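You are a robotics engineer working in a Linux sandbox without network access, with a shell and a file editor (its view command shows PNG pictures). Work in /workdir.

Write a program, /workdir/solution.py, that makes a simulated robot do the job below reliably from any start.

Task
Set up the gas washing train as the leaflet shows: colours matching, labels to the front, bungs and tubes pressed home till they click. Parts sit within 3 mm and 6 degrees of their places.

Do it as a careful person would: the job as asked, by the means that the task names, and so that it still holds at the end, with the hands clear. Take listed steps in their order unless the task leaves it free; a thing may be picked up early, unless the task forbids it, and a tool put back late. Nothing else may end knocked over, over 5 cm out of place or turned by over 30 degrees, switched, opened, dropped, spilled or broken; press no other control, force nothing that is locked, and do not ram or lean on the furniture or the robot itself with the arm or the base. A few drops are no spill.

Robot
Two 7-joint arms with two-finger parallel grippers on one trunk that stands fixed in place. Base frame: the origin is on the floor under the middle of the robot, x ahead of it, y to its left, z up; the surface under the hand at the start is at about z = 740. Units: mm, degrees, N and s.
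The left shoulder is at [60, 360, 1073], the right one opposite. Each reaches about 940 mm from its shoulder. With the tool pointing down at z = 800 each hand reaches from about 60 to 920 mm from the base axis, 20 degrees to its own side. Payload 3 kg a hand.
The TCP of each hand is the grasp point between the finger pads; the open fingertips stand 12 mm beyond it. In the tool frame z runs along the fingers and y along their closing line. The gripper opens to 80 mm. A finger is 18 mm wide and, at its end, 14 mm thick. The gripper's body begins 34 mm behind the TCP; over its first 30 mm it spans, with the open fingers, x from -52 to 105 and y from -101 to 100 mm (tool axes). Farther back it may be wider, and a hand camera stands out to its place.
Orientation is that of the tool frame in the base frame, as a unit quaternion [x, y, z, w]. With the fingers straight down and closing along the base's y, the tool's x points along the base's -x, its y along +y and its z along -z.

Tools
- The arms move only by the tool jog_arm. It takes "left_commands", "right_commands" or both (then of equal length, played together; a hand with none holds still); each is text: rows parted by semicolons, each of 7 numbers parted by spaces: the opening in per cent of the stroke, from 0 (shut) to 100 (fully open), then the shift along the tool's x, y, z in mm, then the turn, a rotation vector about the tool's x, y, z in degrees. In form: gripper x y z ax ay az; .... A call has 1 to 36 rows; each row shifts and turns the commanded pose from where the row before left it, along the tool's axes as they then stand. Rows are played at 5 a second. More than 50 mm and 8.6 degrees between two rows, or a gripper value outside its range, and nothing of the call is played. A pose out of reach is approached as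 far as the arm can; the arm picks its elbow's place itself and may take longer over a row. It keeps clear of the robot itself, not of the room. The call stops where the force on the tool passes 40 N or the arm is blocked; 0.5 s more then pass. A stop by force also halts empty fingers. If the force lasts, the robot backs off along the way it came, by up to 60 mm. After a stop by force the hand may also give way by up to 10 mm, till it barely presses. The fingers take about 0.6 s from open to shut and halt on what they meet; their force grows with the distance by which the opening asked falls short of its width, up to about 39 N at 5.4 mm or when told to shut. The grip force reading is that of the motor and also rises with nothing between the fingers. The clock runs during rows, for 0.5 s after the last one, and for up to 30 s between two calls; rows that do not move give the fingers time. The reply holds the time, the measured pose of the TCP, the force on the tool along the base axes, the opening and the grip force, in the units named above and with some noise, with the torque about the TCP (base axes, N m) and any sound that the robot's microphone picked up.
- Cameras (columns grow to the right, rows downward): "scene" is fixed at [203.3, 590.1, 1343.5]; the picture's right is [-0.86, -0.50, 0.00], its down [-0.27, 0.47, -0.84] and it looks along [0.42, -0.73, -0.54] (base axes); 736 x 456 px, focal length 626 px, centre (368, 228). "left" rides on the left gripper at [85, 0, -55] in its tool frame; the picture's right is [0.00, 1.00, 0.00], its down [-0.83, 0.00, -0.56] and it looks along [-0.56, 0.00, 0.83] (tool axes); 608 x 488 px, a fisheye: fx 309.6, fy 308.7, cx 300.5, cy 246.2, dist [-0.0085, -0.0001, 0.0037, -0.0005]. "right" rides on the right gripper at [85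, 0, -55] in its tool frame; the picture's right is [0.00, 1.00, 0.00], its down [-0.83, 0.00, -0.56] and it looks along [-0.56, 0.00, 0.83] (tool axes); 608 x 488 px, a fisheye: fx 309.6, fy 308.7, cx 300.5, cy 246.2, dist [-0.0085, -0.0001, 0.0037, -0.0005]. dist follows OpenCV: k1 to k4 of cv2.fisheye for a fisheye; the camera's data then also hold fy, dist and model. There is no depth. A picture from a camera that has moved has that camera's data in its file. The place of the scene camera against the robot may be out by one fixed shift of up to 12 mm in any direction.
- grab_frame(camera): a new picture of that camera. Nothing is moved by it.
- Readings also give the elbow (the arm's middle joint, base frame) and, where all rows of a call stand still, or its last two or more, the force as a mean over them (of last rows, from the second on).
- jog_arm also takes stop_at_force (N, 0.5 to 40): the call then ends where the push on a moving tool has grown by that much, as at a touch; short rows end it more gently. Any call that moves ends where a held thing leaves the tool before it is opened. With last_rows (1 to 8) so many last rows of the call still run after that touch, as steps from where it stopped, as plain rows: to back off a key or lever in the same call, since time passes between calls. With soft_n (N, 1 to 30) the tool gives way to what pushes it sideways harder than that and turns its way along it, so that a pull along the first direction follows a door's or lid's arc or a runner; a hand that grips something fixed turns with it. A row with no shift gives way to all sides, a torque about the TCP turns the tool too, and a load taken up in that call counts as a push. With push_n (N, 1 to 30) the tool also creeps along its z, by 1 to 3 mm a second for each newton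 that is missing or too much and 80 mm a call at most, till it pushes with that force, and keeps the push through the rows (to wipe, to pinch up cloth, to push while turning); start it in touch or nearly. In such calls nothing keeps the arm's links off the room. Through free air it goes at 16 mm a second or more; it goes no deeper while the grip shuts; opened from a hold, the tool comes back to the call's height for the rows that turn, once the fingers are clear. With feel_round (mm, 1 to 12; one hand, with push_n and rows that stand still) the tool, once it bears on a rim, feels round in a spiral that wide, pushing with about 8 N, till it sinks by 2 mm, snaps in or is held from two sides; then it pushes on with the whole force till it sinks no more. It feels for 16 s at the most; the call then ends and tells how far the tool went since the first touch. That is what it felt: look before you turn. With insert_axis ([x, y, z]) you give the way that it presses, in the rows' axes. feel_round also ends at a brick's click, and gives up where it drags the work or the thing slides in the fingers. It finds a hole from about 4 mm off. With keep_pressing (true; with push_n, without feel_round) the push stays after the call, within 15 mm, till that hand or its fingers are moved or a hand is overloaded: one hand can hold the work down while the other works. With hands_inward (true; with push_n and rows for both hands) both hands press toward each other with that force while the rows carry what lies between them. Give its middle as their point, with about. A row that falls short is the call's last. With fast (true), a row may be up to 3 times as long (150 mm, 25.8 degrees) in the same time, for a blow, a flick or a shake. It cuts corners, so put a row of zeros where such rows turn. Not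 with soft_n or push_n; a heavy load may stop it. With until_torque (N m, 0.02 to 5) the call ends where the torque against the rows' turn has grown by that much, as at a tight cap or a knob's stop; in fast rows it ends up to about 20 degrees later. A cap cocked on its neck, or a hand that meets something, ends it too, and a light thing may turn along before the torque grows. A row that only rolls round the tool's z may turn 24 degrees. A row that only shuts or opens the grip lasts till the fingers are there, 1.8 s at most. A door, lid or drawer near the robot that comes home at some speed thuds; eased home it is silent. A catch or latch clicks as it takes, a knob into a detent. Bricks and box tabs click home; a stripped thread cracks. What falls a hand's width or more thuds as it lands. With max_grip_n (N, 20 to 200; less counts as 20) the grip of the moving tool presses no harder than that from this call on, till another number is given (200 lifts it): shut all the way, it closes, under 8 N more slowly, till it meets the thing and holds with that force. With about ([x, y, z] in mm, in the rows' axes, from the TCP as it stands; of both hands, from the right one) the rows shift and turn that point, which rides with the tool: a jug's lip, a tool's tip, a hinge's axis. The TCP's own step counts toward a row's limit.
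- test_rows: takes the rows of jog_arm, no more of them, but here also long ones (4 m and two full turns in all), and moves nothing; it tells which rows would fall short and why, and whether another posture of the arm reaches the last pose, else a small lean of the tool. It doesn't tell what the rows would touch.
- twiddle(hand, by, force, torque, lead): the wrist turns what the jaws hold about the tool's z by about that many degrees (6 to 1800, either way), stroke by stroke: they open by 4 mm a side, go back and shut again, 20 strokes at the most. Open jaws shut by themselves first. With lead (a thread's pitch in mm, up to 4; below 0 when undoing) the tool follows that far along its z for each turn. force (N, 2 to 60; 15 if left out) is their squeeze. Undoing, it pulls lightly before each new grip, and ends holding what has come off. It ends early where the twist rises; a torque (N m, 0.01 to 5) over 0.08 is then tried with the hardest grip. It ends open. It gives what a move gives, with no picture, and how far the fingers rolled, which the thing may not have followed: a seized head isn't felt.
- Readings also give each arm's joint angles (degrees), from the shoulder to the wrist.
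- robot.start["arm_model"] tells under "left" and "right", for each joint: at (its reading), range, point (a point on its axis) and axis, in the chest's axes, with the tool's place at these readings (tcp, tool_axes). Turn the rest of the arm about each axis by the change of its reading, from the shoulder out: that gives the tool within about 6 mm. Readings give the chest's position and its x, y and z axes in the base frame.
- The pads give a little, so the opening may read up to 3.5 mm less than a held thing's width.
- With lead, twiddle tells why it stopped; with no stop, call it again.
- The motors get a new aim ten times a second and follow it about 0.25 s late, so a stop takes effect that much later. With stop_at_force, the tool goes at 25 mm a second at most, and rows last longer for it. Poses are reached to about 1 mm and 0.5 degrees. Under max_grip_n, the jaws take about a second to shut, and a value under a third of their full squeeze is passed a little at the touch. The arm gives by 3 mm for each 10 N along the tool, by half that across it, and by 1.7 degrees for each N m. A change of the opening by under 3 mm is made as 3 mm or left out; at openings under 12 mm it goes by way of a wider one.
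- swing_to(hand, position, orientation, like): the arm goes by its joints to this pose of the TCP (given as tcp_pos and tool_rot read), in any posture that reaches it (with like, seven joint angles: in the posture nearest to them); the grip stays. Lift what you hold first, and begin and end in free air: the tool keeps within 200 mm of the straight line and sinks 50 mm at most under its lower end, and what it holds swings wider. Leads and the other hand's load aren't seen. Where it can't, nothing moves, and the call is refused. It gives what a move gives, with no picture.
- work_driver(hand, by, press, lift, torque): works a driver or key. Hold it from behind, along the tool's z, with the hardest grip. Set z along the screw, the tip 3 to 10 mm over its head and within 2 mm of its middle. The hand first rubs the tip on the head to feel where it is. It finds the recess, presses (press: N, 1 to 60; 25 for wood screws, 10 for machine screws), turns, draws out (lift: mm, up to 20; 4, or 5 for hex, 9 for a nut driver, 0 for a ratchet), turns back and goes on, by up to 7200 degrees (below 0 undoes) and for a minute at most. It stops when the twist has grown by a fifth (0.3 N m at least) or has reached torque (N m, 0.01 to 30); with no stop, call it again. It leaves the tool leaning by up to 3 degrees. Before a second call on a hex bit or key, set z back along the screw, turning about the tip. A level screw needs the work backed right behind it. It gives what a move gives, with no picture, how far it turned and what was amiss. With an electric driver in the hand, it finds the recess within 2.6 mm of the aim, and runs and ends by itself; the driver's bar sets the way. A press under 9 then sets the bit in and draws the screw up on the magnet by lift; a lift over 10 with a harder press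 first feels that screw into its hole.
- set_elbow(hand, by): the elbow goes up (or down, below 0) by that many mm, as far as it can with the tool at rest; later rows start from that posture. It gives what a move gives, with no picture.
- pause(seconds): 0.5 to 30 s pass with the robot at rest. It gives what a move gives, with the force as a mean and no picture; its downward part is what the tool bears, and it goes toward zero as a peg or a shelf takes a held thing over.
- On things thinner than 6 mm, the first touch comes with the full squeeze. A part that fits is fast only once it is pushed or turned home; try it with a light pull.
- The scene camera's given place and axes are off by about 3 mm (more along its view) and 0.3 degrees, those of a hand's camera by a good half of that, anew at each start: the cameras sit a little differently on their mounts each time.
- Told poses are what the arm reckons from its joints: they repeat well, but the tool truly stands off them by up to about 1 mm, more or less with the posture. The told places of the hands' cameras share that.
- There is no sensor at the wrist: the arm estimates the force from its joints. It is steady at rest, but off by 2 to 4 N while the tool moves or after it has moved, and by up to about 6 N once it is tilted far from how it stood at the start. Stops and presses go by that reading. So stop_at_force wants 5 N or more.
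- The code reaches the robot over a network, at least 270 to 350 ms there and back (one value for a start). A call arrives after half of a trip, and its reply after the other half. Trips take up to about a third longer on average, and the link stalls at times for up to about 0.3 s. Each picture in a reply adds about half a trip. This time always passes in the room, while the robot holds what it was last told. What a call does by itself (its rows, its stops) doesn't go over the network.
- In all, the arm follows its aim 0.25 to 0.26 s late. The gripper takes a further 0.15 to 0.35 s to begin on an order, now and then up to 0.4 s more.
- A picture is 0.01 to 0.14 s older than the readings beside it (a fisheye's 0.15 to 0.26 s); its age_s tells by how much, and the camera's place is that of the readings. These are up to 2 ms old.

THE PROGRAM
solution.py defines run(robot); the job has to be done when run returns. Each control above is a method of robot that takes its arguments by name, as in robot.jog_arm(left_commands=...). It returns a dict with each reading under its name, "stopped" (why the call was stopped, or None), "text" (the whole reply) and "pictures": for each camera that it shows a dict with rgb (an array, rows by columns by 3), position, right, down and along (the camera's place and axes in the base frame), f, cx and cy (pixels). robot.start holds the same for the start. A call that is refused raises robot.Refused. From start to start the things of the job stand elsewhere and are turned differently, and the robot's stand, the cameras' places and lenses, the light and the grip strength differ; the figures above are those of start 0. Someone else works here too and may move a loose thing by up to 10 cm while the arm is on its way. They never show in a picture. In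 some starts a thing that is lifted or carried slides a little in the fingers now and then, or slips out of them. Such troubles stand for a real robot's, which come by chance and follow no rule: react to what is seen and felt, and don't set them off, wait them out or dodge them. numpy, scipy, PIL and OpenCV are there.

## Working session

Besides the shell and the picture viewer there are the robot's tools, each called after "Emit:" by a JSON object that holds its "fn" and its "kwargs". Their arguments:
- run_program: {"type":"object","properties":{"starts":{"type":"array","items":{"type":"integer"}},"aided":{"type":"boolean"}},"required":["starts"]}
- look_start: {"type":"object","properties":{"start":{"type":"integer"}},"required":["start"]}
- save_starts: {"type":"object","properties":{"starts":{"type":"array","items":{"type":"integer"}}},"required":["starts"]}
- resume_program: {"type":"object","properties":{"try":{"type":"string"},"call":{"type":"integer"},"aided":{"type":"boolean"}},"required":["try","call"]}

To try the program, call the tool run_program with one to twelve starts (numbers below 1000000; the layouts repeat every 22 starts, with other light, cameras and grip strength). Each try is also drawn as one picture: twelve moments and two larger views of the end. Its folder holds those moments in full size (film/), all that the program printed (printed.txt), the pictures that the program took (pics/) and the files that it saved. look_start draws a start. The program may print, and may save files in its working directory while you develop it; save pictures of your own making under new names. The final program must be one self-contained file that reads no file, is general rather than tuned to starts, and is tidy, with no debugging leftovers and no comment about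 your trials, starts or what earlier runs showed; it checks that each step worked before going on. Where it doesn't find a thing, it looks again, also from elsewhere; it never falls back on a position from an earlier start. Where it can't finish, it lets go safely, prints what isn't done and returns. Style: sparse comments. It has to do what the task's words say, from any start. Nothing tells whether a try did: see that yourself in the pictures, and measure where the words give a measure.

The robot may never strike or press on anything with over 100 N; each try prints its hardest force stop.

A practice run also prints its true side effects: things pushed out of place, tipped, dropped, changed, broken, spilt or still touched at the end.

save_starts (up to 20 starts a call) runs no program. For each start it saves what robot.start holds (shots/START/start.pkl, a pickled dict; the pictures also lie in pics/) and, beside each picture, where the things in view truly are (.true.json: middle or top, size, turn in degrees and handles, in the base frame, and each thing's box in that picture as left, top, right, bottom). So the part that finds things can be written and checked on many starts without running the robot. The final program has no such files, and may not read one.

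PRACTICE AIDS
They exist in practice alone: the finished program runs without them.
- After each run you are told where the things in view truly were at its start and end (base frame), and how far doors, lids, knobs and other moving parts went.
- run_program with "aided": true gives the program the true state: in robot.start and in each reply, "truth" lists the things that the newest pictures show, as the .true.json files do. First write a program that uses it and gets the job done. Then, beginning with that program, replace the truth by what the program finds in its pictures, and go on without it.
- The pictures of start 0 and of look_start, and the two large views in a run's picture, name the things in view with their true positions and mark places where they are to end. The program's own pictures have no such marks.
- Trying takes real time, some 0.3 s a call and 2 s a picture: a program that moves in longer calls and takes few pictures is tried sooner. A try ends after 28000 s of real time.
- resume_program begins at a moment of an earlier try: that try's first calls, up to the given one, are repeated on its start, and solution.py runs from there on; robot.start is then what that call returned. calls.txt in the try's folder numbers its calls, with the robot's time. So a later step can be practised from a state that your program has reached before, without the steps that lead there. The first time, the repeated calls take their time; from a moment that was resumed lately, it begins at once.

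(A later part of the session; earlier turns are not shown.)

```bash
cd /workdir && cat src/g_job.py; cat dev/t12.py dev/t18.py dev/hook.py dev/x1.py build resume
```

```text
# ---------------------------------------------------------------- the job

SURVEY = ((480, 330, 0), (480, 90, 0), (660, 70, 0), (660, 330, 0), (790, 290, -80), (780, 110, -130), (600, 330, -125))


class Trouble(Exception):
    pass


class Job:
    def __init__(self, robot):
        readings = dict(robot.start)
        self.arms = [Arm(robot, name, readings) for name in HANDS]
        self.parts = parts_list()
        self.bench = self.planner = None
        self.held = None

    # ---- moving and looking

    def outline(self, arm):
        """The points of the hand and of what it holds."""
        load = part_points(self.held.part, inverse(self.held.grasp)) if self.held and self.held.arm is arm else []
        return hand_points(max(arm.width, arm.opening)) + load

    def sweep(self, arm, path):
        solids = self.planner.solids(arm) if self.planner else [solid((600, -740, 1000), (900, 200, 900))]
        return arm.sweep(path, lambda q: Planner.link_room(arm, q, solids))

    def travel(self, arm, target):
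        path = self.planner.route(arm, target, self.outline(arm))
        if path is None:
            raise Trouble("no clear way")
        stopped = self.sweep(arm, path)
        self.check_hold()
        if stopped or gap(arm.pose, target)[0] > 6:
            raise Trouble("the arm was stopped on its way")

    def park(self, arms):
        for arm in arms:
            if gap(arm.pose, parked(arm))[0] > 10:
                self.travel(arm, parked(arm))

    def look(self, arm, pose):
        """Pictures from both sides of a tool pose, or from higher up where there is no room."""
        across = unit(pose[:3, 1] * (1, 1, 0))
        across *= 1 if across @ (arm.aim - pose)[:3, 3] > 0 else -1
        solids, views = self.planner.solids(arm), []
        for side in (1, -1):
            poses = np.array([shifted(pose, side * reach * across + rise * Z)
                              for reach, rise in ((38, 0), (38, 25), (20, 0), (38, 55), (20, 55), (0, 0))])
            free = (clearance(solids, poses, self.outline(arm)) > 5) & np.isfinite(self.planner.arm_cost(arm, poses, solids))
            self.travel(arm, poses[free.argmax()] if free.any() else pose)
            views.append(arm.view())
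        return views

    def survey(self):
        """Takes pictures of the whole bench from high above it with both hands."""
        views = []
        for arm in self.arms:
            pictures = []
            for x, y, yaw in SURVEY:
                self.sweep(arm, between(arm.aim, frame((x, arm.side * y, 990), tool_rotation(arm.side * yaw)), 45))
                pictures.append(arm.picture())
            self.sweep(arm, between(arm.aim, parked(arm), 45))
            if self.bench is None:
                arm.mount, arm.balance = calibrate_mount(pictures[:3], arm.width), white_balance(pictures[:2])
            views += [arm.view(picture) for picture in pictures]
        return views

    def begin(self):
        for arm in self.arms:
            arm.opening = 80.0
            arm.move(parked(arm), 45)
        views = self.survey()
        self.bench = Bench(views)
        for part in self.parts:
            part.pose = part.find(views, self.bench)
        self.bench.note_clutter(views, self.parts)
        self.planner = Planner(self.arms, self.bench, self.parts)

    def search(self):
        """Looks for all loose parts anew."""
        self.park(self.arms)
        for arm in self.arms:
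            arm.grip(80)
        views = self.survey()
        for part in self.parts:
            if not part.done:
                part.pose = part.find(views, self.bench)

    # ---- taking hold

    def locate(self, part, views, shift):
        pose, share = part.refit(views, self.bench)
        if min(share, 1.5 * part.shown(views[-1], pose)) < 0.35 or gap(pose, part.pose)[0] > shift:
            raise Trouble(f"the {part.name} isn't where it was")
        part.pose = pose

    def take(self, move):
        arm, part, grasp = move.arm, move.part, move.grasp
        self.park(other for other in self.arms if other is not arm)
        arm.opening = 80.0
        views = self.look(arm, shifted(above(part.pose @ grasp), -part.pose[:3, :3] @ grasp[:3, 3] * (1, 1, 0)))
        self.locate(part, views, 30)
        if not self.planner.still_free(move):
            return False
        arm.grip(move.width + move.slack)
        self.travel(arm, above(part.pose @ grasp))
        arm.move(backed(part.pose @ grasp), 12)
        views.append(arm.view())
        self.locate(part, views, 5)
        if arm.move(part.pose @ grasp, 4, stop_at_force=9):
            raise Trouble(f"the hand met something at the {part.name}")
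        miss = inverse(part.pose @ grasp) @ arm.pose
        grasp = nudged(grasp, np.r_[miss[:3, 3], rotvec(miss[:3, :3])] * (1, 0, 1, 0, 1, 0))  # the pads centre the part
        arm.grip(0)
        if not -8 < arm.width - move.width < 5:
            raise Trouble(f"the fingers missed the {part.name}")
        self.held, part.pose = move._replace(grasp=grasp, width=arm.width), None
        if arm.move(raised(arm.aim, part.lift), 5, stop_at_force=14):
            self.check_hold()
            raise Trouble(f"the {part.name} doesn't come free")
        return True

    def check_hold(self):
        if self.held and self.held.arm.width < self.held.width / 2:
            name, self.held = self.held.part.name, None
            raise Trouble(f"the {name} slipped out")

    def check_grasp(self, views, more=lambda pose, view: [], least=0.0):
        """Measures how the part sits in the fingers; a change of less than least is taken for noise."""
        held = self.held
        grasp, share = held.part.fit_held([view.moved(held.arm.mount) for view in views], held.grasp, more)
        if share > 0.3 and gap(grasp, held.grasp)[0] > least:
            self.held = held._replace(grasp=grasp)

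    def let_go(self, pose):
        arm, part = self.held.arm, self.held.part
        opening, self.held, part.pose = self.held.width + 11, None, pose
        arm.grip(opening)
        arm.play(between(arm.aim, backed(arm.aim), 6) + between(backed(arm.aim), above(arm.aim), 20))

    # ---- putting down and fitting

    def lower(self, arm, home, bottom, catches):
        """Goes down to a height over the tool pose home, slowly where a touch is due. Returns the height reached."""
        top = height = arm.pose[2, 3] - home[2, 3]
        path = []
        while height > bottom:
            height -= 1.2 if any(-3 < height - catch < 6 for catch in catches) else 4
            path.append(raised(arm.aim, height - top))
        stopped = arm.play(path, stop_at_force=7)
        self.check_hold()
        return arm.pose[2, 3] - home[2, 3], bool(stopped)

    def put_down(self):
        arm, part, goal = self.held.arm, self.held.part, self.held.goal
        self.travel(arm, raised(goal @ self.held.grasp, 25))
        self.lower(arm, goal @ self.held.grasp, -8, (0,))
        part.shifts += 1
        self.let_go(goal)

    def seat(self, views):
        """Where the held part goes, as these views show it."""
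        arm, part, goal = self.held.arm, self.held.part, self.held.goal
        others = [shape for p in self.parts if p.done and isinstance(p, Tube) for shape in p.solids_at(p.pose)]
        to_part = inverse(self.held.grasp @ arm.mount)
        home = part.home(self.bench.tray, [view.without(part.solids_at(view.pose @ to_part) + others) for view in views])
        return frame(home[:3, 3], (goal if part.round else home)[:3, :3])

    def sight_tip(self, home):
        """Holds a tube's tip in front of the bung's bare top, and measures both in one picture."""
        arm, part, bung = self.held.arm, self.held.part, self.held.part.seats[-1][0]
        tool = raised(home @ self.held.grasp, part.catches[0] + 12)
        eye, tip = apply(tool, arm.mount[:3, 3]), apply(raised(home, part.catches[0] + 12), part.tip)
        behind = eye + (tip - eye) * (eye[2] - bung.pose[2, 3]) / (eye[2] - tip[2])
        spots = apply(bung.pose, [r * heading(a) for r in (11, 13) for a in range(0, 360, 15)])
        trails = spots[:, None] + np.arange(-3, 13, 1.5)[:, None] * unit((behind - eye) * (1, 1, 0))
        poses = np.array([shifted(tool, spot - behind) for spot in spots])
        room = clearance(self.planner.solids(arm), poses, self.outline(arm))
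        score = (bung.bare(apply(inverse(bung.pose), trails), 3.5) * np.linspace(2, 1, trails.shape[1])).sum(1)
        self.travel(arm, poses[np.argmax(score + 2 * np.minimum(room, 4))])
        view = arm.view()
        top = arm.mount @ inverse(view.pose) @ bung.pose
        self.check_grasp([view], lambda pose, seen: part.tip_outlines(pose, seen, top))
        return self.seat([view])

    def line_up(self):
        """Brings the held part just over its opening. Returns its pose at home."""
        arm, part, goal = self.held.arm, self.held.part, self.held.goal
        views = self.look(arm, raised(goal @ self.held.grasp, part.catches[0] + 18))
        self.check_grasp(views)
        home = self.seat(views)
        if isinstance(part, Tube):
            home = self.sight_tip(home)
        else:
            self.travel(arm, raised(home @ self.held.grasp, part.catches[0] + 14))
            self.check_grasp([arm.view()], least=2.5)
        tool = raised(home @ self.held.grasp, part.catches[0] + 6)
        arm.move(tool, 6)
        arm.settle(tool, apply(inverse(self.held.grasp), part.tip))
        return home

    def insert(self, home):
        """Lowers the part into its opening. Where it lands on a rim, a bottle feels its way in; the others come out."""
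        arm, part = self.held.arm, self.held.part
        tool = home @ self.held.grasp
        height, _ = self.lower(arm, tool, -1.5, part.catches + (0,))
        if height > 3 and isinstance(part, Bottle):
            arm.rest(5, push_n=10, feel_round=4, insert_axis=(-arm.aim[2, :3]).tolist())
            height, _ = self.lower(arm, tool, -1.5, (0,))
        if height > 3:
            arm.move(raised(arm.aim, part.catches[0] + 15 - height), 4, stop_at_force=14)
        return height <= 3

    def press(self, unloaded):
        """Presses the part home till it clicks."""
        arm, part, depth = self.held.arm, self.held.part, 0.0
        while arm.heard.count("snap") < part.clicks and arm.force[2] - unloaded[2] < 31 and depth < 20:
            depth += 1.4
            if arm.move(raised(arm.aim, -1.4), 0.7):
                depth = 0
                break
        if depth > 1:
            arm.move(raised(arm.aim, depth - 1), 3)
        return arm.heard.count("snap") >= part.clicks

    def fit(self):
        arm, part = self.held.arm, self.held.part
        for _ in range(4):
            home = self.line_up()
            arm.heard, unloaded = "", arm.force
            if self.insert(home):
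                break
        else:
            raise Trouble(f"the {part.name} doesn't go in")
        clicked = self.press(unloaded)
        self.let_go(home)
        part.done = True
        if not clicked:
            print(f"The {part.name} didn't click.")

    # ---- the whole job

    def carry_out(self, move):
        try:
            if self.take(move):
                self.fit() if move.fitting else self.put_down()
        except Trouble as trouble:
            print(f"{trouble}: looking again.")
            self.recover(move.arm)

    def recover(self, arm):
        if self.held:
            raise Trouble("held")
        arm.grip(arm.width + 10)
        arm.move(above(arm.aim), 8, stop_at_force=14)
        self.search()

    def work(self):
        self.begin()
        for part in self.parts[3:]:
            for _ in range(4):
                move = not part.shifts and self.planner.hemmed_in(part) and self.planner.aside(part)
                if not move:
                    break
                self.carry_out(move)
        for part in self.parts:
            for _ in range(6):
                move = not part.done and part.pose is not None and self.planner.next_move(part)
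                if not move:
                    break
                self.carry_out(move)
            if not part.done:
                print(f"The {part.name} isn't in place.")
        self.park(self.arms)


def run(robot):
    Job(robot).work()
import sys,time,pickle; sys.path.insert(0,'dev')
from sv import *
class FakeArm:
    def __init__(s,st,name):
        s.name=name; s.side=1 if name=='left' else -1
        s.kinematics=Kinematics(st['arm_model'][name],frame(st['chest position'],np.array(st['chest axes']).T))
        s.pose=s.aim=frame((370,s.side*340,1050),tool_rotation(0))
def world(l):
    st=pickle.load(open(f'shots/{l}/start.pkl','rb'))
    d,poses=pickle.load(open(f'dev/cache/w{l}.pkl','rb')); b=Bench.__new__(Bench); b.__dict__=d
    parts=parts_list()
    for p,q in zip(parts,poses): p.pose=q
    arms=[FakeArm(st,h) for h in HANDS]
    return Planner(arms,b,parts)
def desc(T):
    y,t=yaw_and_tilt(T[:3,:3]); return f'{y:.0f}/{np.linalg.norm(t):.0f}'
def short(p): return (p.colour[0]+type(p).__name__[:2]) if not p.round else type(p).__name__[:3]
def do(m):
    s=f' {m.arm.name[0].upper()}{m.cost:.1f}' if m.fitting else f' <{short(m.part)} {m.arm.name[0].upper()}{m.cost:.0f} {desc(m.part.pose@m.grasp)}{' s%.0f w%.0f'%(np.degrees(np.arcsin(abs(m.grasp[2,1]))),m.width) if m.part.round else ''}>{m.goal[0,3]:.0f},{m.goal[1,3]:.0f}>'
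    if m.fitting and (m.cost>6 or isinstance(m.part,Funnel)): s+=f'[{desc(m.part.pose@m.grasp)}>{desc(m.goal@m.grasp)}]'
    m.part.pose=m.goal; m.part.done=m.fitting; m.part.shifts+=1
    return s
if __name__=='__main__':
  for l in map(int,sys.argv[1:]):
    P=world(l); line=f'{l:2d}'; t0=time.time()
    for p in P.parts[1:]:
        for k in range(3):
            m=P.early_move(p) if not p.shifts else None
            if not m: break
            line+=do(m)
    line+=' |'
    for p in P.parts+P.parts:
        if p.done: continue
        for k in range(4):
            m=P.next_move(p)
            if m is None: break
            line+=do(m)
            if p.done: break
        if not p.done: line+=f' **{p.name}**'
    print(line,f't{time.time()-t0:.0f}',flush=True)
from t12 import *
np.set_printoptions(precision=1,suppress=True,linewidth=150)
for l in map(int,sys.argv[1:]):
  P=world(l); f=P.parts[8]; print(l,f.pose[:3,3],f.pose[:3,2]*100,'way',P.way_out(f)[-1])
  g,w,c=f.grasp_table(False); T=f.pose@g
  for late in (0,1):
   with (P.at_its_turn(f) if late else P.supposing({})):
    for arm in P.arms:
        S=P.solids(arm,f); sp=np.zeros(len(T))
        for ww in set(w): sp[w==ww]=clearance(S,T[w==ww],hand_points(ww+8),10)
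        r=np.flatnonzero(sp>-6); q,k=arm.kinematics.solve(T[r]); ok=np.isfinite(k); room=P.link_room(arm,q,S)
        sc=P.station_cost(arm,f,T,w+8,P.way_out(f))
        b=r[ok][np.argsort(-sp[r[ok]])[:3]]
        print(' late',late,arm.name,'clear',(sp>0).sum(),'reach',ok.sum(),'both',(sp[r][ok]>0).sum(),'room',((sp[r]>0)&ok&(room>0)).sum(),'all',np.isfinite(sc).sum(),[(desc(T[i]),int(w[i]),round(sp[i],1)) for i in b])


import pickle, json, traceback, time as _time
NAMES={'red bottle':'generator bottle','blue bottle':'wash bottle','yellow bottle':'trap bottle'}
def _f(x):
    if isinstance(x,np.ndarray) and x.shape==(4,4): return f'[{x[0,3]:.1f} {x[1,3]:.1f} {x[2,3]:.1f} y{bearing(x[:,0] if lean(x)<45 or lean(x)>135 else x[:,2]):.1f} l{lean(x):.1f}]'
    if isinstance(x,np.ndarray): return str(np.round(x,1).tolist())
    if isinstance(x,float): return f'{x:.2f}'
    return str(x)
class Proxy:
    def __init__(s, robot):
        s.r=robot; s.Refused=robot.Refused; s.k=0; s.start=robot.start; s.n=0; s.truth={}; s.log=open('log.txt','w'); s.views=[]; s.fits=[]; s.fresh=[]; s.moved=[]; s.states={}
        for t in s.start.get('truth',[]): s.truth[t['name']]=t
    def __getattr__(s,name):
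        f=getattr(s.r,name)
        def g(**k):
            try: r=f(**k)
            except s.Refused as e: s.say('REFUSED',name,e); raise
            s.n+=1
            s.fresh=[t['name'] for t in r.get('truth',[])]
            for t in r.get('truth',[]): s.truth[t['name']]=t
            h='left' if 'left_commands' in k or k.get('hand')=='left' else 'right'
            if name=='grab_frame': s.log.write(f"{s.n} pic {k['camera']}\n"); r['pictures'][k['camera']]['n']=s.n; r['pictures'][k['camera']]['k']=s.k; s.k+=1
            else:
                o=' '.join(f'{a[:4]}={b}' for a,b in k.items() if not a.endswith('commands') and a not in ('hand','position','orientation','like','insert_axis'))
                s.log.write(f"{s.n} t{r.get('clock')} {name[:3]} {h[0]} {o} p{r.get(h+'_tcp_pos')} w{r.get(h+'_width')} F{r.get(h+'_contact_force')} q{[round(x) for x in r.get(h+'_joint angles',[])]} {(r.get('stopped') or '')[:110]} {r.get('heard') or ''}\n")
            if 'feel_round' in k: s.say('feel',[l for l in r['text'].split('\n') if 'feel' in l or 'felt' in l or 'touch' in l][:2])
            s.log.flush()
            return r
        return g
    def say(s,*a):
        s.log.write(f'#{s.n} '+' '.join(map(_f,a))+'\n'); s.log.flush()
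    def tr(s,n):
        n=NAMES.get(n,n); t=s.truth.get(n); return f"T{'' if n in s.fresh else '(old)'}{[int(c) for c in t['centre']]} y{t['yaw']:.0f} l{t['tilt']}" if t else ''
    def close(s):
        pickle.dump((s.views,s.fits),open('rec.pkl','wb')); pickle.dump(s.states,open('states.pkl','wb'))
def instrument(R):
    def wrap_(cls,name,after):
        f=cls.__dict__[name]
        def g(self,*a,**k):
            r=f(self,*a,**k); after(self,r,*a); return r
        setattr(cls,name,g)
    view0=Arm.view
    def view(self,picture=None):
        picture=picture or self.picture(); v=view0(self,picture); v.id=len(R.views)
        R.views.append(dict(pic={a:b for a,b in picture.items() if a!='rgb'},pose=v.pose,opening=v.opening,balance=self.balance,hand=self.name,mount=self.mount,truth={n:R.truth[n] for n in R.fresh})); return v
    Arm.view=view
    def refit(p,r,views,bench):
        R.fits.append(('refit',p.name,[v.id for v in views],p.pose,r)); R.say('refit',p.name,len(views),r[0],r[1],float(p.shown(views[-1],r[0])),R.tr(p.name))
    for c in (Part,Funnel): wrap_(c,'refit',refit)
    def held(p,r,views,grasp,more=None):
        R.fits.append(('held',p.name,[v.id for v in views],grasp,r,[(s.name,s.pose) for s,x in p.seats])); d=inverse(r[0])@grasp
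        R.say('held',p.name,len(views),np.r_[d[:3,3],rotvec(d[:3,:3])],'tip',apply(inverse(r[0]),p.tip)-apply(inverse(grasp),p.tip),r[1])
    wrap_(Part,'fit_held',held)
    def home(p,r,tray,views=()):
        if len(views): R.fits.append(('home',p.name,[v.id for v in views],tray,r,[(s.name,s.pose) for s,x in p.seats])); R.say('home',p.name,r,'vs tray',(r-tray@p.place)[:2,3])
    for c in (Part,Bottle): wrap_(c,'home',home)
    wrap_(Job,'lower',lambda j,r,*a: R.say('lower',float(r[0]),r[1]))
    wrap_(Job,'press',lambda j,r,*a: R.say('press',r,j.held.arm.heard.split()))
    co=Job.carry_out
    def carry_out(j,m):
        R.say('=== MOVE',m.part.name,m.arm.name,'fit' if m.fitting else 'aside',float(m.cost),'tool',m.part.pose@m.grasp,'to',m.goal@m.grasp,f'cpu{_time.process_time():.0f}')
        R.states[R.n]=pickle.dumps(dict(bench={a:b for a,b in j.bench.__dict__.items() if a not in('grid','covered')},parts=[(p.pose,p.done,p.shifts) for p in j.parts],arms=[{a:(b.__dict__ if a=='kinematics' else b) for a,b in x.__dict__.items() if a not in('robot','readings')} for x in j.arms],readings={a:b for a,b in j.arms[0].readings.items() if a not in('pictures','truth')}))
        return co(j,m)
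    Job.carry_out=carry_out
    T0=Trouble.__init__
    def ti(self,*a): R.say('!!! TROUBLE',*a); T0(self,*a)
    Trouble.__init__=ti
_run=run
def run(robot):
    R=Proxy(robot); instrument(R); R.n=globals().get('FIRST',0)
    try: _run(R)
    except Exception: R.say(traceback.format_exc()); print(traceback.format_exc()[-400:])
    finally: R.close()
def _rec(self,arm):
    if self.held:
        p=self.held.part; arm.move(raised(arm.aim,60),10); self.travel(arm,frame((450,-200*(-arm.side),900),arm.aim[:3,:3])); self.held=None; arm.grip(80); p.done=True; p.pose=frame((0,0,0)); return
    _rec0(self,arm)
_rec0=Job.recover; Job.recover=_rec
#!/bin/bash
cd /workdir
cat src/*.py > solution.py
for f in "$@"; do cat $f >> solution.py; done
python3 -m py_compile solution.py && wc -l solution.py
#!/bin/bash
# ./resume RUN CALL [devfiles]: builds a solution that carries on from the state logged at that call
cd /workdir
python3 - "$1" "$2" > /tmp/res.py <<'P'
import sys,glob,pickle,base64
st=pickle.load(open(glob.glob(f'runs/{sys.argv[1]}*')[0]+'/states.pkl','rb'))[int(sys.argv[2])]
print(f'''
import base64
FIRST={sys.argv[2]}
_S=pickle.loads(base64.b64decode({base64.b64encode(st)!r}))
def _arm(self,robot,name,readings):
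    readings.update({{a:b for a,b in _S['readings'].items() if a not in robot.start}})
    self.__dict__=dict(_S['arms'][HANDS.index(name)],robot=robot,readings=readings)
    k=Kinematics.__new__(Kinematics); k.__dict__=self.kinematics; self.kinematics=k
Arm.__init__=_arm
def _begin(self):
    self.bench=Bench.__new__(Bench); self.bench.__dict__=_S['bench']
    for p,s in zip(self.parts,_S['parts']): p.pose,p.done,p.shifts=s
    self.planner=Planner(self.arms,self.bench,self.parts)
Job.begin=_begin
''')
P
shift; shift
./build dev/hook.py /tmp/res.py "$@"
```

```bash
cd /workdir && cat src/a_base.py src/c_arm.py src/d_find.py
```

```text
"""Sets up the gas washing train: bottles, bungs, link tubes, thistle funnel, drying tube."""
import collections
import contextlib
import copy
import functools
import itertools

import cv2
import numpy as np
from scipy import ndimage
from scipy.optimize import least_squares, linear_sum_assignment
from scipy.spatial.transform import Rotation

HANDS = ("left", "right")
COLOURS = ("red", "blue", "yellow")
TABLE = 740.0
X, Y, Z = np.eye(3)


def unit(v):
    return v / np.maximum(np.linalg.norm(v, axis=-1, keepdims=True), 1e-9)


def wrap(angle, period=360.0):
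    return (angle + period / 2) % period - period / 2


def heading(angle):
    return np.array([np.cos(np.radians(angle)), np.sin(np.radians(angle)), 0.0])


def bearing(v):
    return float(np.degrees(np.arctan2(v[1], v[0])))


def turn(axis, angle):
    return Rotation.from_rotvec(np.radians(angle) * np.asarray(axis, float)).as_matrix()


def rotvec(matrix):
    return np.degrees(Rotation.from_matrix(matrix).as_rotvec())


def frame(position=(0, 0, 0), rotation=np.eye(3)):
    pose = np.eye(4)
    pose[:3, :3], pose[:3, 3] = rotation, position
    return pose


def upright(x, y, z, yaw):
    return frame((x, y, z), turn(Z, yaw))


def inverse(pose):
    return frame(-pose[:3, :3].T @ pose[:3, 3], pose[:3, :3].T)


def apply(pose, points):
    return np.asarray(points, float) @ pose[:3, :3].T + pose[:3, 3]


def shifted(pose, offset):
    return frame(pose[:3, 3] + offset, pose[:3, :3])


def raised(poses, height):
    poses = np.array(poses)
    poses[..., 2, 3] += height
    return poses


def nudged(pose, x):
    """The pose moved by x[:3] and turned by the rotation vector x[3:], in its own axes."""
    return pose @ frame(x[:3], Rotation.from_rotvec(np.radians(x[3:6])).as_matrix())


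def gap(a, b):
    """Distance and angle between two poses."""
    return np.linalg.norm(a[:3, 3] - b[:3, 3]), np.linalg.norm(rotvec(a[:3, :3].T @ b[:3, :3]))


def lean(pose):
    return float(np.degrees(np.arccos(np.clip(pose[2, 2], -1, 1))))


def plate(points, half_x, half_y, corner=0.0):
    """Signed distance in the plane from a rectangle with round corners."""
    x, y = np.abs(points[..., 0]) - half_x + corner, np.abs(points[..., 1]) - half_y + corner
    return np.hypot(np.maximum(x, 0), np.maximum(y, 0)) + np.minimum(np.maximum(x, y), 0) - corner


def solid(centre, half, corner=0.0, rotation=np.eye(3)):
    """A box whose upright edges are rounded: a cylinder, if they are rounded all the way."""
    return frame(centre, rotation), np.array(half, float), corner


def distance(shape, points):
    pose, half, corner = shape
    local = (points - pose[:3, 3]) @ pose[:3, :3]
    flat, high = plate(local, half[0], half[1], corner), np.abs(local[..., 2]) - half[2]
    return np.hypot(np.maximum(flat, 0), np.maximum(high, 0)) + np.minimum(np.maximum(flat, high), 0)


# ---------------------------------------------------------------- arms

def tool_rotation(yaw, tilt=(0.0, 0.0, 0.0)):
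    """Fingers down, turned by yaw about the vertical, then tilted by a level rotation vector."""
    return Rotation.from_rotvec(np.radians(tilt)).as_matrix() @ turn(Z, yaw) @ DOWN


def yaw_and_tilt(rotation):
    axis = np.cross(-Z, rotation[:, 2])
    tilt = unit(axis) * np.degrees(np.arctan2(np.linalg.norm(axis), -rotation[2, 2]))
    return bearing(Rotation.from_rotvec(-np.radians(tilt)).as_matrix() @ -rotation[:, 0]), tilt


def between(a, b, step, laps=0):
    """Poses from a (left out) to b, no farther apart than step, with laps extra whole turns of the wrist."""
    (yaw0, tilt0), (yaw1, tilt1) = yaw_and_tilt(a[:3, :3]), yaw_and_tilt(b[:3, :3])
    spin, shift = wrap(yaw1 - yaw0) + 360 * laps, b[:3, 3] - a[:3, 3]
    count = int(np.ceil(max(np.linalg.norm(shift) / step, (abs(spin) + np.linalg.norm(tilt1 - tilt0)) / 8.0, 1)))
    return [frame(a[:3, 3] + s * shift, tool_rotation(yaw0 + s * spin, tilt0 + s * (tilt1 - tilt0)))
            for s in np.arange(1, count + 1) / count]


class Kinematics:
    def __init__(self, model, chest):
        self.zero = np.array(model["at"])
        self.low, self.high = (np.array(model["range"]) + (5, -5)).T
        self.low[[3, 5]] = 30, 6  # a straight elbow or wrist is singular
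        self.points = apply(chest, model["point"])
        self.axes = unit(np.array(model["axis"]) @ chest[:3, :3].T)
        self.tool = chest @ frame(model["tcp"], Rotation.from_matrix(np.array(model["tool_axes"]).T).as_matrix())
        self.shoulder = self.points[0]

    def forward(self, q):
        """Tool poses, joint points and joint axes for rows of joint angles."""
        change = np.radians(q - self.zero)
        rotation, origin = np.tile(np.eye(3), (len(q), 1, 1)), np.zeros((len(q), 3))
        points, axes = np.empty((2, len(q), 7, 3))
        for j, (point, axis) in enumerate(zip(self.points, self.axes)):
            points[:, j], axes[:, j] = origin + rotation @ point, rotation @ axis
            k, a = np.cross(np.eye(3), axis), change[:, j, None, None]
            rotation = rotation @ (np.eye(3) + np.sin(a) * k + (1 - np.cos(a)) * (k @ k))
            origin = points[:, j] - rotation @ point
        poses = np.tile(np.eye(4), (len(q), 1, 1))
        poses[:, :3, :3], poses[:, :3, 3] = rotation @ self.tool[:3, :3], origin + rotation @ self.tool[:3, 3]
        return poses, points, axes

    def seeds(self, poses):
        wrist = poses[:, :3, 3] - 200 * poses[:, :3, 2] - self.shoulder
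        q = np.tile([0.0, 25, 0, 105, 0, 50, 0], (len(poses), 1))
        q[:, 0] = np.degrees(np.arctan2(wrist[:, 1], wrist[:, 0])) * self.axes[0, 2]
        now = self.forward(q)[0]
        left = np.einsum("nji,njk->nik", now[:, :3, :3], poses[:, :3, :3])
        spin = np.degrees(np.arctan2(left[:, 1, 0] - left[:, 0, 1], left[:, 0, 0] + left[:, 1, 1]))
        middle = (self.low[6] + self.high[6]) / 2
        q[:, 6] = middle + wrap(spin * np.sign(self.axes[6] @ self.tool[:3, 2]) - middle)
        return q

    def step(self, poses, q, wish):
        """Joint angles nearer to the poses by the least change from the wished one, and how far off q was."""
        now, points, axes = self.forward(q)
        spin = Rotation.from_matrix(poses[:, :3, :3] @ now[:, :3, :3].transpose(0, 2, 1)).as_rotvec()
        error = np.hstack([(poses[:, :3, 3] - now[:, :3, 3]) / 300, spin])
        jac = np.concatenate([np.cross(axes, now[:, None, :3, 3] - points) / 300, axes], 2).transpose(0, 2, 1)
        need = error - np.einsum("nij,nj->ni", jac, wish)
        gram = jac @ jac.transpose(0, 2, 1) + 1e-3 * np.eye(6)
        move = wish + np.einsum("nij,ni->nj", jac, np.linalg.solve(gram, need[..., None])[..., 0])
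        move /= np.maximum(np.abs(move).max(1, keepdims=True) / 0.35, 1)
        return np.clip(q + np.degrees(move), self.low, self.high), np.linalg.norm(error, axis=1)

    def solve(self, poses, q=None, rounds=22):
        """Joint angles with the elbow up for each pose, and how awkward they are (inf: out of reach)."""
        poses = np.asarray(poses)
        q = self.seeds(poses) if q is None else np.array(q, float)
        for k in range(rounds):
            q, error = self.step(poses, q, np.radians(q) * (0, 0, -0.3, 0, 0, 0, 0) * (k < rounds - 4))
        margin = np.minimum(q - self.low, self.high - q)
        cost = (ramp(margin, np.array([15, 15, 15, 22, 15, 18, 12]), 0) ** 2).sum(1) + (q[:, 4] / 90) ** 2
        return q, np.where(error < 0.004, cost, np.inf)

    def follow(self, q, path):
        """The joint angles along a path if the elbow is kept up; None if the arm can't follow it."""
        rows = [np.array(q, float)]
        for pose in path[1::2] + path[-1:]:
            q, cost = self.solve([pose], rows[-1:], 8)
            if not np.isfinite(cost[0]):
                return None
            rows.append(q[0])
        return np.array(rows)

    def drift(self, q, path):
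        """The joint angles along a path as the arm picks them itself, and how far they swing the elbow sideways."""
        rows = [np.array([q], float)]
        for pose in path:
            rows.append(self.step(pose[None], rows[-1], np.zeros((1, 7)))[0])
        points = self.forward(np.vstack(rows))[1] - self.shoulder
        return np.vstack(rows), np.abs((points[:, 3] * unit(np.cross(Z, points[:, 4]))).sum(1))


class Arm:
    def __init__(self, robot, name, readings):
        self.robot, self.name, self.readings = robot, name, readings
        self.side = 1 if name == "left" else -1
        start = robot.start
        self.kinematics = Kinematics(start["arm_model"][name],
                                     frame(start["chest position"], np.array(start["chest axes"]).T))
        self.aim = self.pose
        self.opening = 80.0 if self.width > 78 else self.width
        self.told_mount = inverse(self.pose) @ told_pose(start["pictures"][name])
        self.mount, self.balance = MOUNT, np.ones(3)
        self.heard = ""

    @property
    def pose(self):
        rotation = Rotation.from_quat(self.readings[self.name + "_tool_rot"]).as_matrix()
        return frame(self.readings[self.name + "_tcp_pos"], rotation)

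    @property
    def width(self):
        return self.readings[self.name + "_width"]

    @property
    def joints(self):
        return np.array(self.readings[self.name + "_joint angles"])

    @property
    def force(self):
        return np.array(self.readings[self.name + "_contact_force"])

    def note(self, reply):
        self.readings.update(reply)
        self.heard += " " + str(reply.get("heard") or "")
        return reply.get("stopped")

    def play(self, path, **options):
        """Moves through the poses, one a row. Returns why the move was stopped, or None."""
        for first in range(0, len(path), 36):
            rows, poses = [], [self.aim] + path[first:first + 36]
            for a, b in zip(poses, poses[1:]):
                step = inverse(a) @ b
                values = [self.opening / 0.8, *step[:3, 3], *rotvec(step[:3, :3])]
                rows.append(" ".join(f"{v:.3f}" for v in values))
            stopped = self.note(self.robot.jog_arm(**{self.name + "_commands": ";".join(rows)}, **options))
            self.track(poses, stopped or "push_n" in options)
            if stopped:
                return stopped
        return None

    def track(self, poses, cut_short):
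        """Keeps the estimate of the commanded pose, from which the next rows start, in step with the arm."""
        now, aim = self.pose, poses[-1]
        distance, angle = gap(now, aim)
        if cut_short or distance > 3 or angle > 1.5:
            nearest = min(poses, key=lambda pose: sum(gap(pose, now)))
            self.aim = frame(now[:3, 3], (nearest if gap(nearest, now)[1] < 1 else now)[:3, :3])
        elif gap(poses[0], aim)[0] > 1:
            error = inverse(aim) @ now
            self.aim = nudged(aim, np.r_[0.4 * error[:3, 3], 0.15 * rotvec(error[:3, :3])])
        else:
            self.aim = aim

    def sweep(self, path, room):
        """Plays a path through free air, raising the elbow again where it drifts aside or runs out of room."""
        while path:
            q, sway = self.kinematics.drift(self.joints, path)
            astray = (sway > 70) | ((sway > 12) & (room(q) < 0))
            count = min(max(np.argmax(np.r_[astray[1:], True]), 3), len(path))
            stopped = self.play(path[:count])
            if stopped:
                return stopped
            path = path[count:]
            if path or astray[count] or sway[count] > 45:
                self.raise_elbow()
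        return None

    def raise_elbow(self):
        q, cost = self.kinematics.solve([self.aim], [self.joints])
        if np.isfinite(cost[0]):
            with contextlib.suppress(self.robot.Refused):
                self.note(self.robot.swing_to(hand=self.name, position=self.aim[:3, 3].tolist(), like=q[0].tolist(),
                                              orientation=Rotation.from_matrix(self.aim[:3, :3]).as_quat().tolist()))

    def move(self, pose, step=35.0, **options):
        return self.play(between(self.aim, pose, step), **options)

    def settle(self, pose, point):
        """Takes out most of what is left of the error at a point of the tool's frame."""
        miss = apply(pose, point) - apply(self.pose, point)
        if np.linalg.norm(miss) > 0.6:
            self.play([shifted(self.aim, 0.7 * miss)])

    def rest(self, rows=3, **options):
        return self.play([self.aim] * rows, **options)

    def grip(self, opening, **options):
        was_holding = self.opening == 0
        self.opening = float(np.clip(opening, 0, 80))
        self.rest(3, **options)
        if was_holding and gap(self.aim, self.pose)[0] > 1:
            self.aim = frame(self.pose[:3, 3], self.aim[:3, :3])

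    def picture(self):
        return self.robot.grab_frame(camera=self.name)["pictures"][self.name]

    def view(self, picture=None):
        picture = picture or self.picture()
        pose = told_pose(picture) @ inverse(self.told_mount) @ self.mount
        return View(picture, pose, self.width, self.balance, self.name, self.mount)


# ---------------------------------------------------------------- finding things

def mosaic(views, name, points):
    """A channel at points of the room, as a mean over the views in which near ones count most."""
    total, weight = 0.0, 0.0
    for view in views:
        value, seen = view.warp(name, points)
        share = seen * (300 / np.maximum(np.linalg.norm(points - view.eye, axis=-1), 200)) ** 3
        total, weight = total + share * value, weight + share
    return (total / (weight + 0.03)).astype(np.float32)


def match(image, grid, pattern, size, yaws=(0.0,), count=1, apart=30.0):
    """The best places (score, x, y, yaw) for a pattern, which gives masks of what is on and off it."""
    step = grid[1, 0, 0] - grid[0, 0, 0]
    span = step * np.arange(-int(size / step), int(size / step) + 1)
    best, best_yaw = np.full(image.shape, -9.0), np.zeros(image.shape)
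    for yaw in yaws:
        on, off = pattern(floor_grid(span, span, 0) @ turn(Z, yaw))
        score = cv2.filter2D(image, -1, (on / on.sum() - off / off.sum()).astype(np.float32))
        best_yaw[score > best] = yaw
        best = np.maximum(best, score)
    peaks = []
    for _ in range(count):
        at = np.unravel_index(best.argmax(), best.shape)
        peaks.append((best[at], grid[at][0], grid[at][1], best_yaw[at]))
        best[np.linalg.norm(grid - grid[at], axis=-1) < apart] = -9
    return peaks


def patch(half_x, half_y, corner=0.0, band=10.0):
    def pattern(points):
        distance = plate(points, half_x, half_y, corner)
        return distance < 0, (distance > 1) & (distance < band)
    return pattern


def nearest_views(views, point, count):
    """The views that show a point from nearest."""
    showing = [v for v in views if v.shows(v.project([point]))[0]]
    return sorted(showing, key=lambda v: np.linalg.norm(v.eye - point))[:count]


def fit_level(views, outlines, pose, spread=(10, 10, 5), reaches=(8, 4, 2)):
    """Fits outlines(pose, view) by shifting the pose level and turning it about the vertical."""
    def moved(x):
        return frame(pose[:3, 3] + (x[0], x[1], 0), turn(Z, x[2]) @ pose[:3, :3])

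    x, share = fit_outline(views, lambda x, view: outlines(moved(x), view), np.zeros(3), np.array(spread), reaches)
    return moved(x), share


def rectangle(centre, half_x, half_y, sign, counts):
    corners = np.asarray(centre) + np.array([(1, -1, 0), (1, 1, 0), (-1, 1, 0), (-1, -1, 0)]) * (half_x, half_y, 0)
    return np.concatenate([segment(corners[k], corners[(k + 1) % 4], sign * out, counts[k % 2])
                           for k, out in enumerate((X, Y, -X, -Y))], 1)


def tray_outlines(pose, view):
    pockets = np.concatenate([rectangle((x, 0, 23), 25.75, 25.75, 1, (7, 7)) for x in (-90, 0, 90)], 1)
    return [("light", 0.02, placed(pockets, pose))]


def rack_outlines(pose, view):
    return [("warmth", 0.03, placed(rectangle((0, 0, 86), 168, 12, -1, (4, 30)), pose))]


class Bench:
    """What stays put: tray, rack, leaflet, side wall and whatever else stands about."""

    def __init__(self, views):
        self.grid = grid = floor_grid(np.arange(300, 1130, 3.0), np.arange(-720, 720, 3.0), TABLE)
        self.covered = covered = self.hidden(views, grid)
        wood = covered * ramp(mosaic(views, "wood", grid), 0.2, 0.6)
        across = np.arange(-130, -50, 1.5)

        def best(image, pattern, size, outlines=None):
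            score, x, y, yaw = match(image, grid, pattern, size, across)[0]
            pose = upright(x, y, TABLE, yaw)
            if outlines:
                pose, _ = fit_level(nearest_views(views, pose[:3, 3], 5), outlines, pose, (3, 3, 2), (4, 2))
            self.sureness = min(self.sureness, score)
            return pose

        def easel(points):
            on, off = patch(210, 96, band=15)(points)
            return on & (points[..., 1] < -30), off & (points[..., 1] < -30)

        self.sureness = 1.0
        self.tray = best(wood, patch(152, 40), 175, tray_outlines)
        self.rack = best(wood * ~self.under(self.tray, 154, 41), patch(170, 30), 190, rack_outlines)
        covered[self.under(self.tray, 162, 50) | self.under(self.rack, 180, 40)] = 0
        self.leaflet = best(covered, easel, 255)
        covered[self.under(self.leaflet, 222, 200)] *= grid[self.under(self.leaflet, 222, 200)][:, 0] < self.leaflet[0, 3] - 150
        self.wall = grid[0, np.argmax(covered[35:165].mean(0) < 0.5), 1]
        covered[grid[..., 1] < self.wall + 15] = 0
        self.clutter = []

    @staticmethod
    def hidden(views, points, grounds=("bench",)):
        """1 where no view looks past a point at one of these grounds."""
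        seen = [np.prod(view.warp(ground, points), 0) for view in views for ground in grounds]
        return 1 - np.max(seen, 0).astype(np.float32)

    def under(self, pose, half_x, half_y):
        return plate(apply(inverse(pose), self.grid), half_x, half_y) < 0

    def note_clutter(self, views, parts):
        """Takes what covers the bench and is no part of the job for an obstacle."""
        covered = self.covered > 0.5
        for part in parts:
            if part.pose is not None:
                covered &= ~self.under(upright(*part.pose[:3, 3], 0), 36, 36)
        covered &= (self.grid[..., 0] > 380) & (self.grid[..., 0] < 1000) & (self.grid[..., 1] < 560)
        labels, count = ndimage.label(ndimage.binary_opening(ndimage.binary_closing(covered), np.ones((4, 4))))
        for k in range(1, count + 1):
            cells = self.grid[labels == k]
            (x, y), (length, width), yaw = cv2.minAreaRect(cells[:, :2].astype(np.float32))
            half = (length / 2 + 3, width / 2 + 3, self.height(views, cells))
            self.clutter.append(solid((x, y, TABLE), half, 0, turn(Z, yaw)))

    def height(self, views, cells):
        """The height over these cells at which the views stop agreeing on what they see there."""
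        heights = np.arange(0, 160, 10.0)
        points = cells + heights[:, None, None] * Z
        colours, seen = map(np.array, zip(*(view.warp("rgb", points) for view in nearest_views(views, cells.mean(0), 5))))
        colours = np.ma.array(np.log(colours + 12), mask=np.repeat(~seen[..., None], 3, -1))
        agreed = np.abs(colours - colours.mean(0)).max((0, 3)).filled(0) < 0.25
        count = (agreed & (self.hidden(views, points, ("bench", "wood")) > 0.5)).sum(1)
        return heights[np.argmax(np.r_[(count < 0.3 * np.maximum.accumulate(count))[:-1], True])] + 5

    def solids(self):
        tray = [solid((0, 0, 11.5), (135, 40, 11.5)), solid((0, 0, 4), (153, 40, 4))]
        rack = [solid((0, 0, 2.5), (171, 31, 2.5)), solid((0, 0, 75), (169, 12, 11)),
                solid((-164, 0, 40), (5, 12, 40)), solid((164, 0, 40), (5, 12, 40))]
        leaflet = [solid(apply(frame((0, -100, 0), turn(X, -30)), (0, 40, 155)), (211, 40, 155), 0, turn(X, -30))]
        groups = ((self.tray, tray), (self.rack, rack), (self.leaflet, leaflet),
                  (np.eye(4), [solid((600, self.wall - 200, 1000), (900, 200, 900))] + self.clutter))
        return [(pose @ own, half, corner) for pose, shapes in groups for own, half, corner in shapes]
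```

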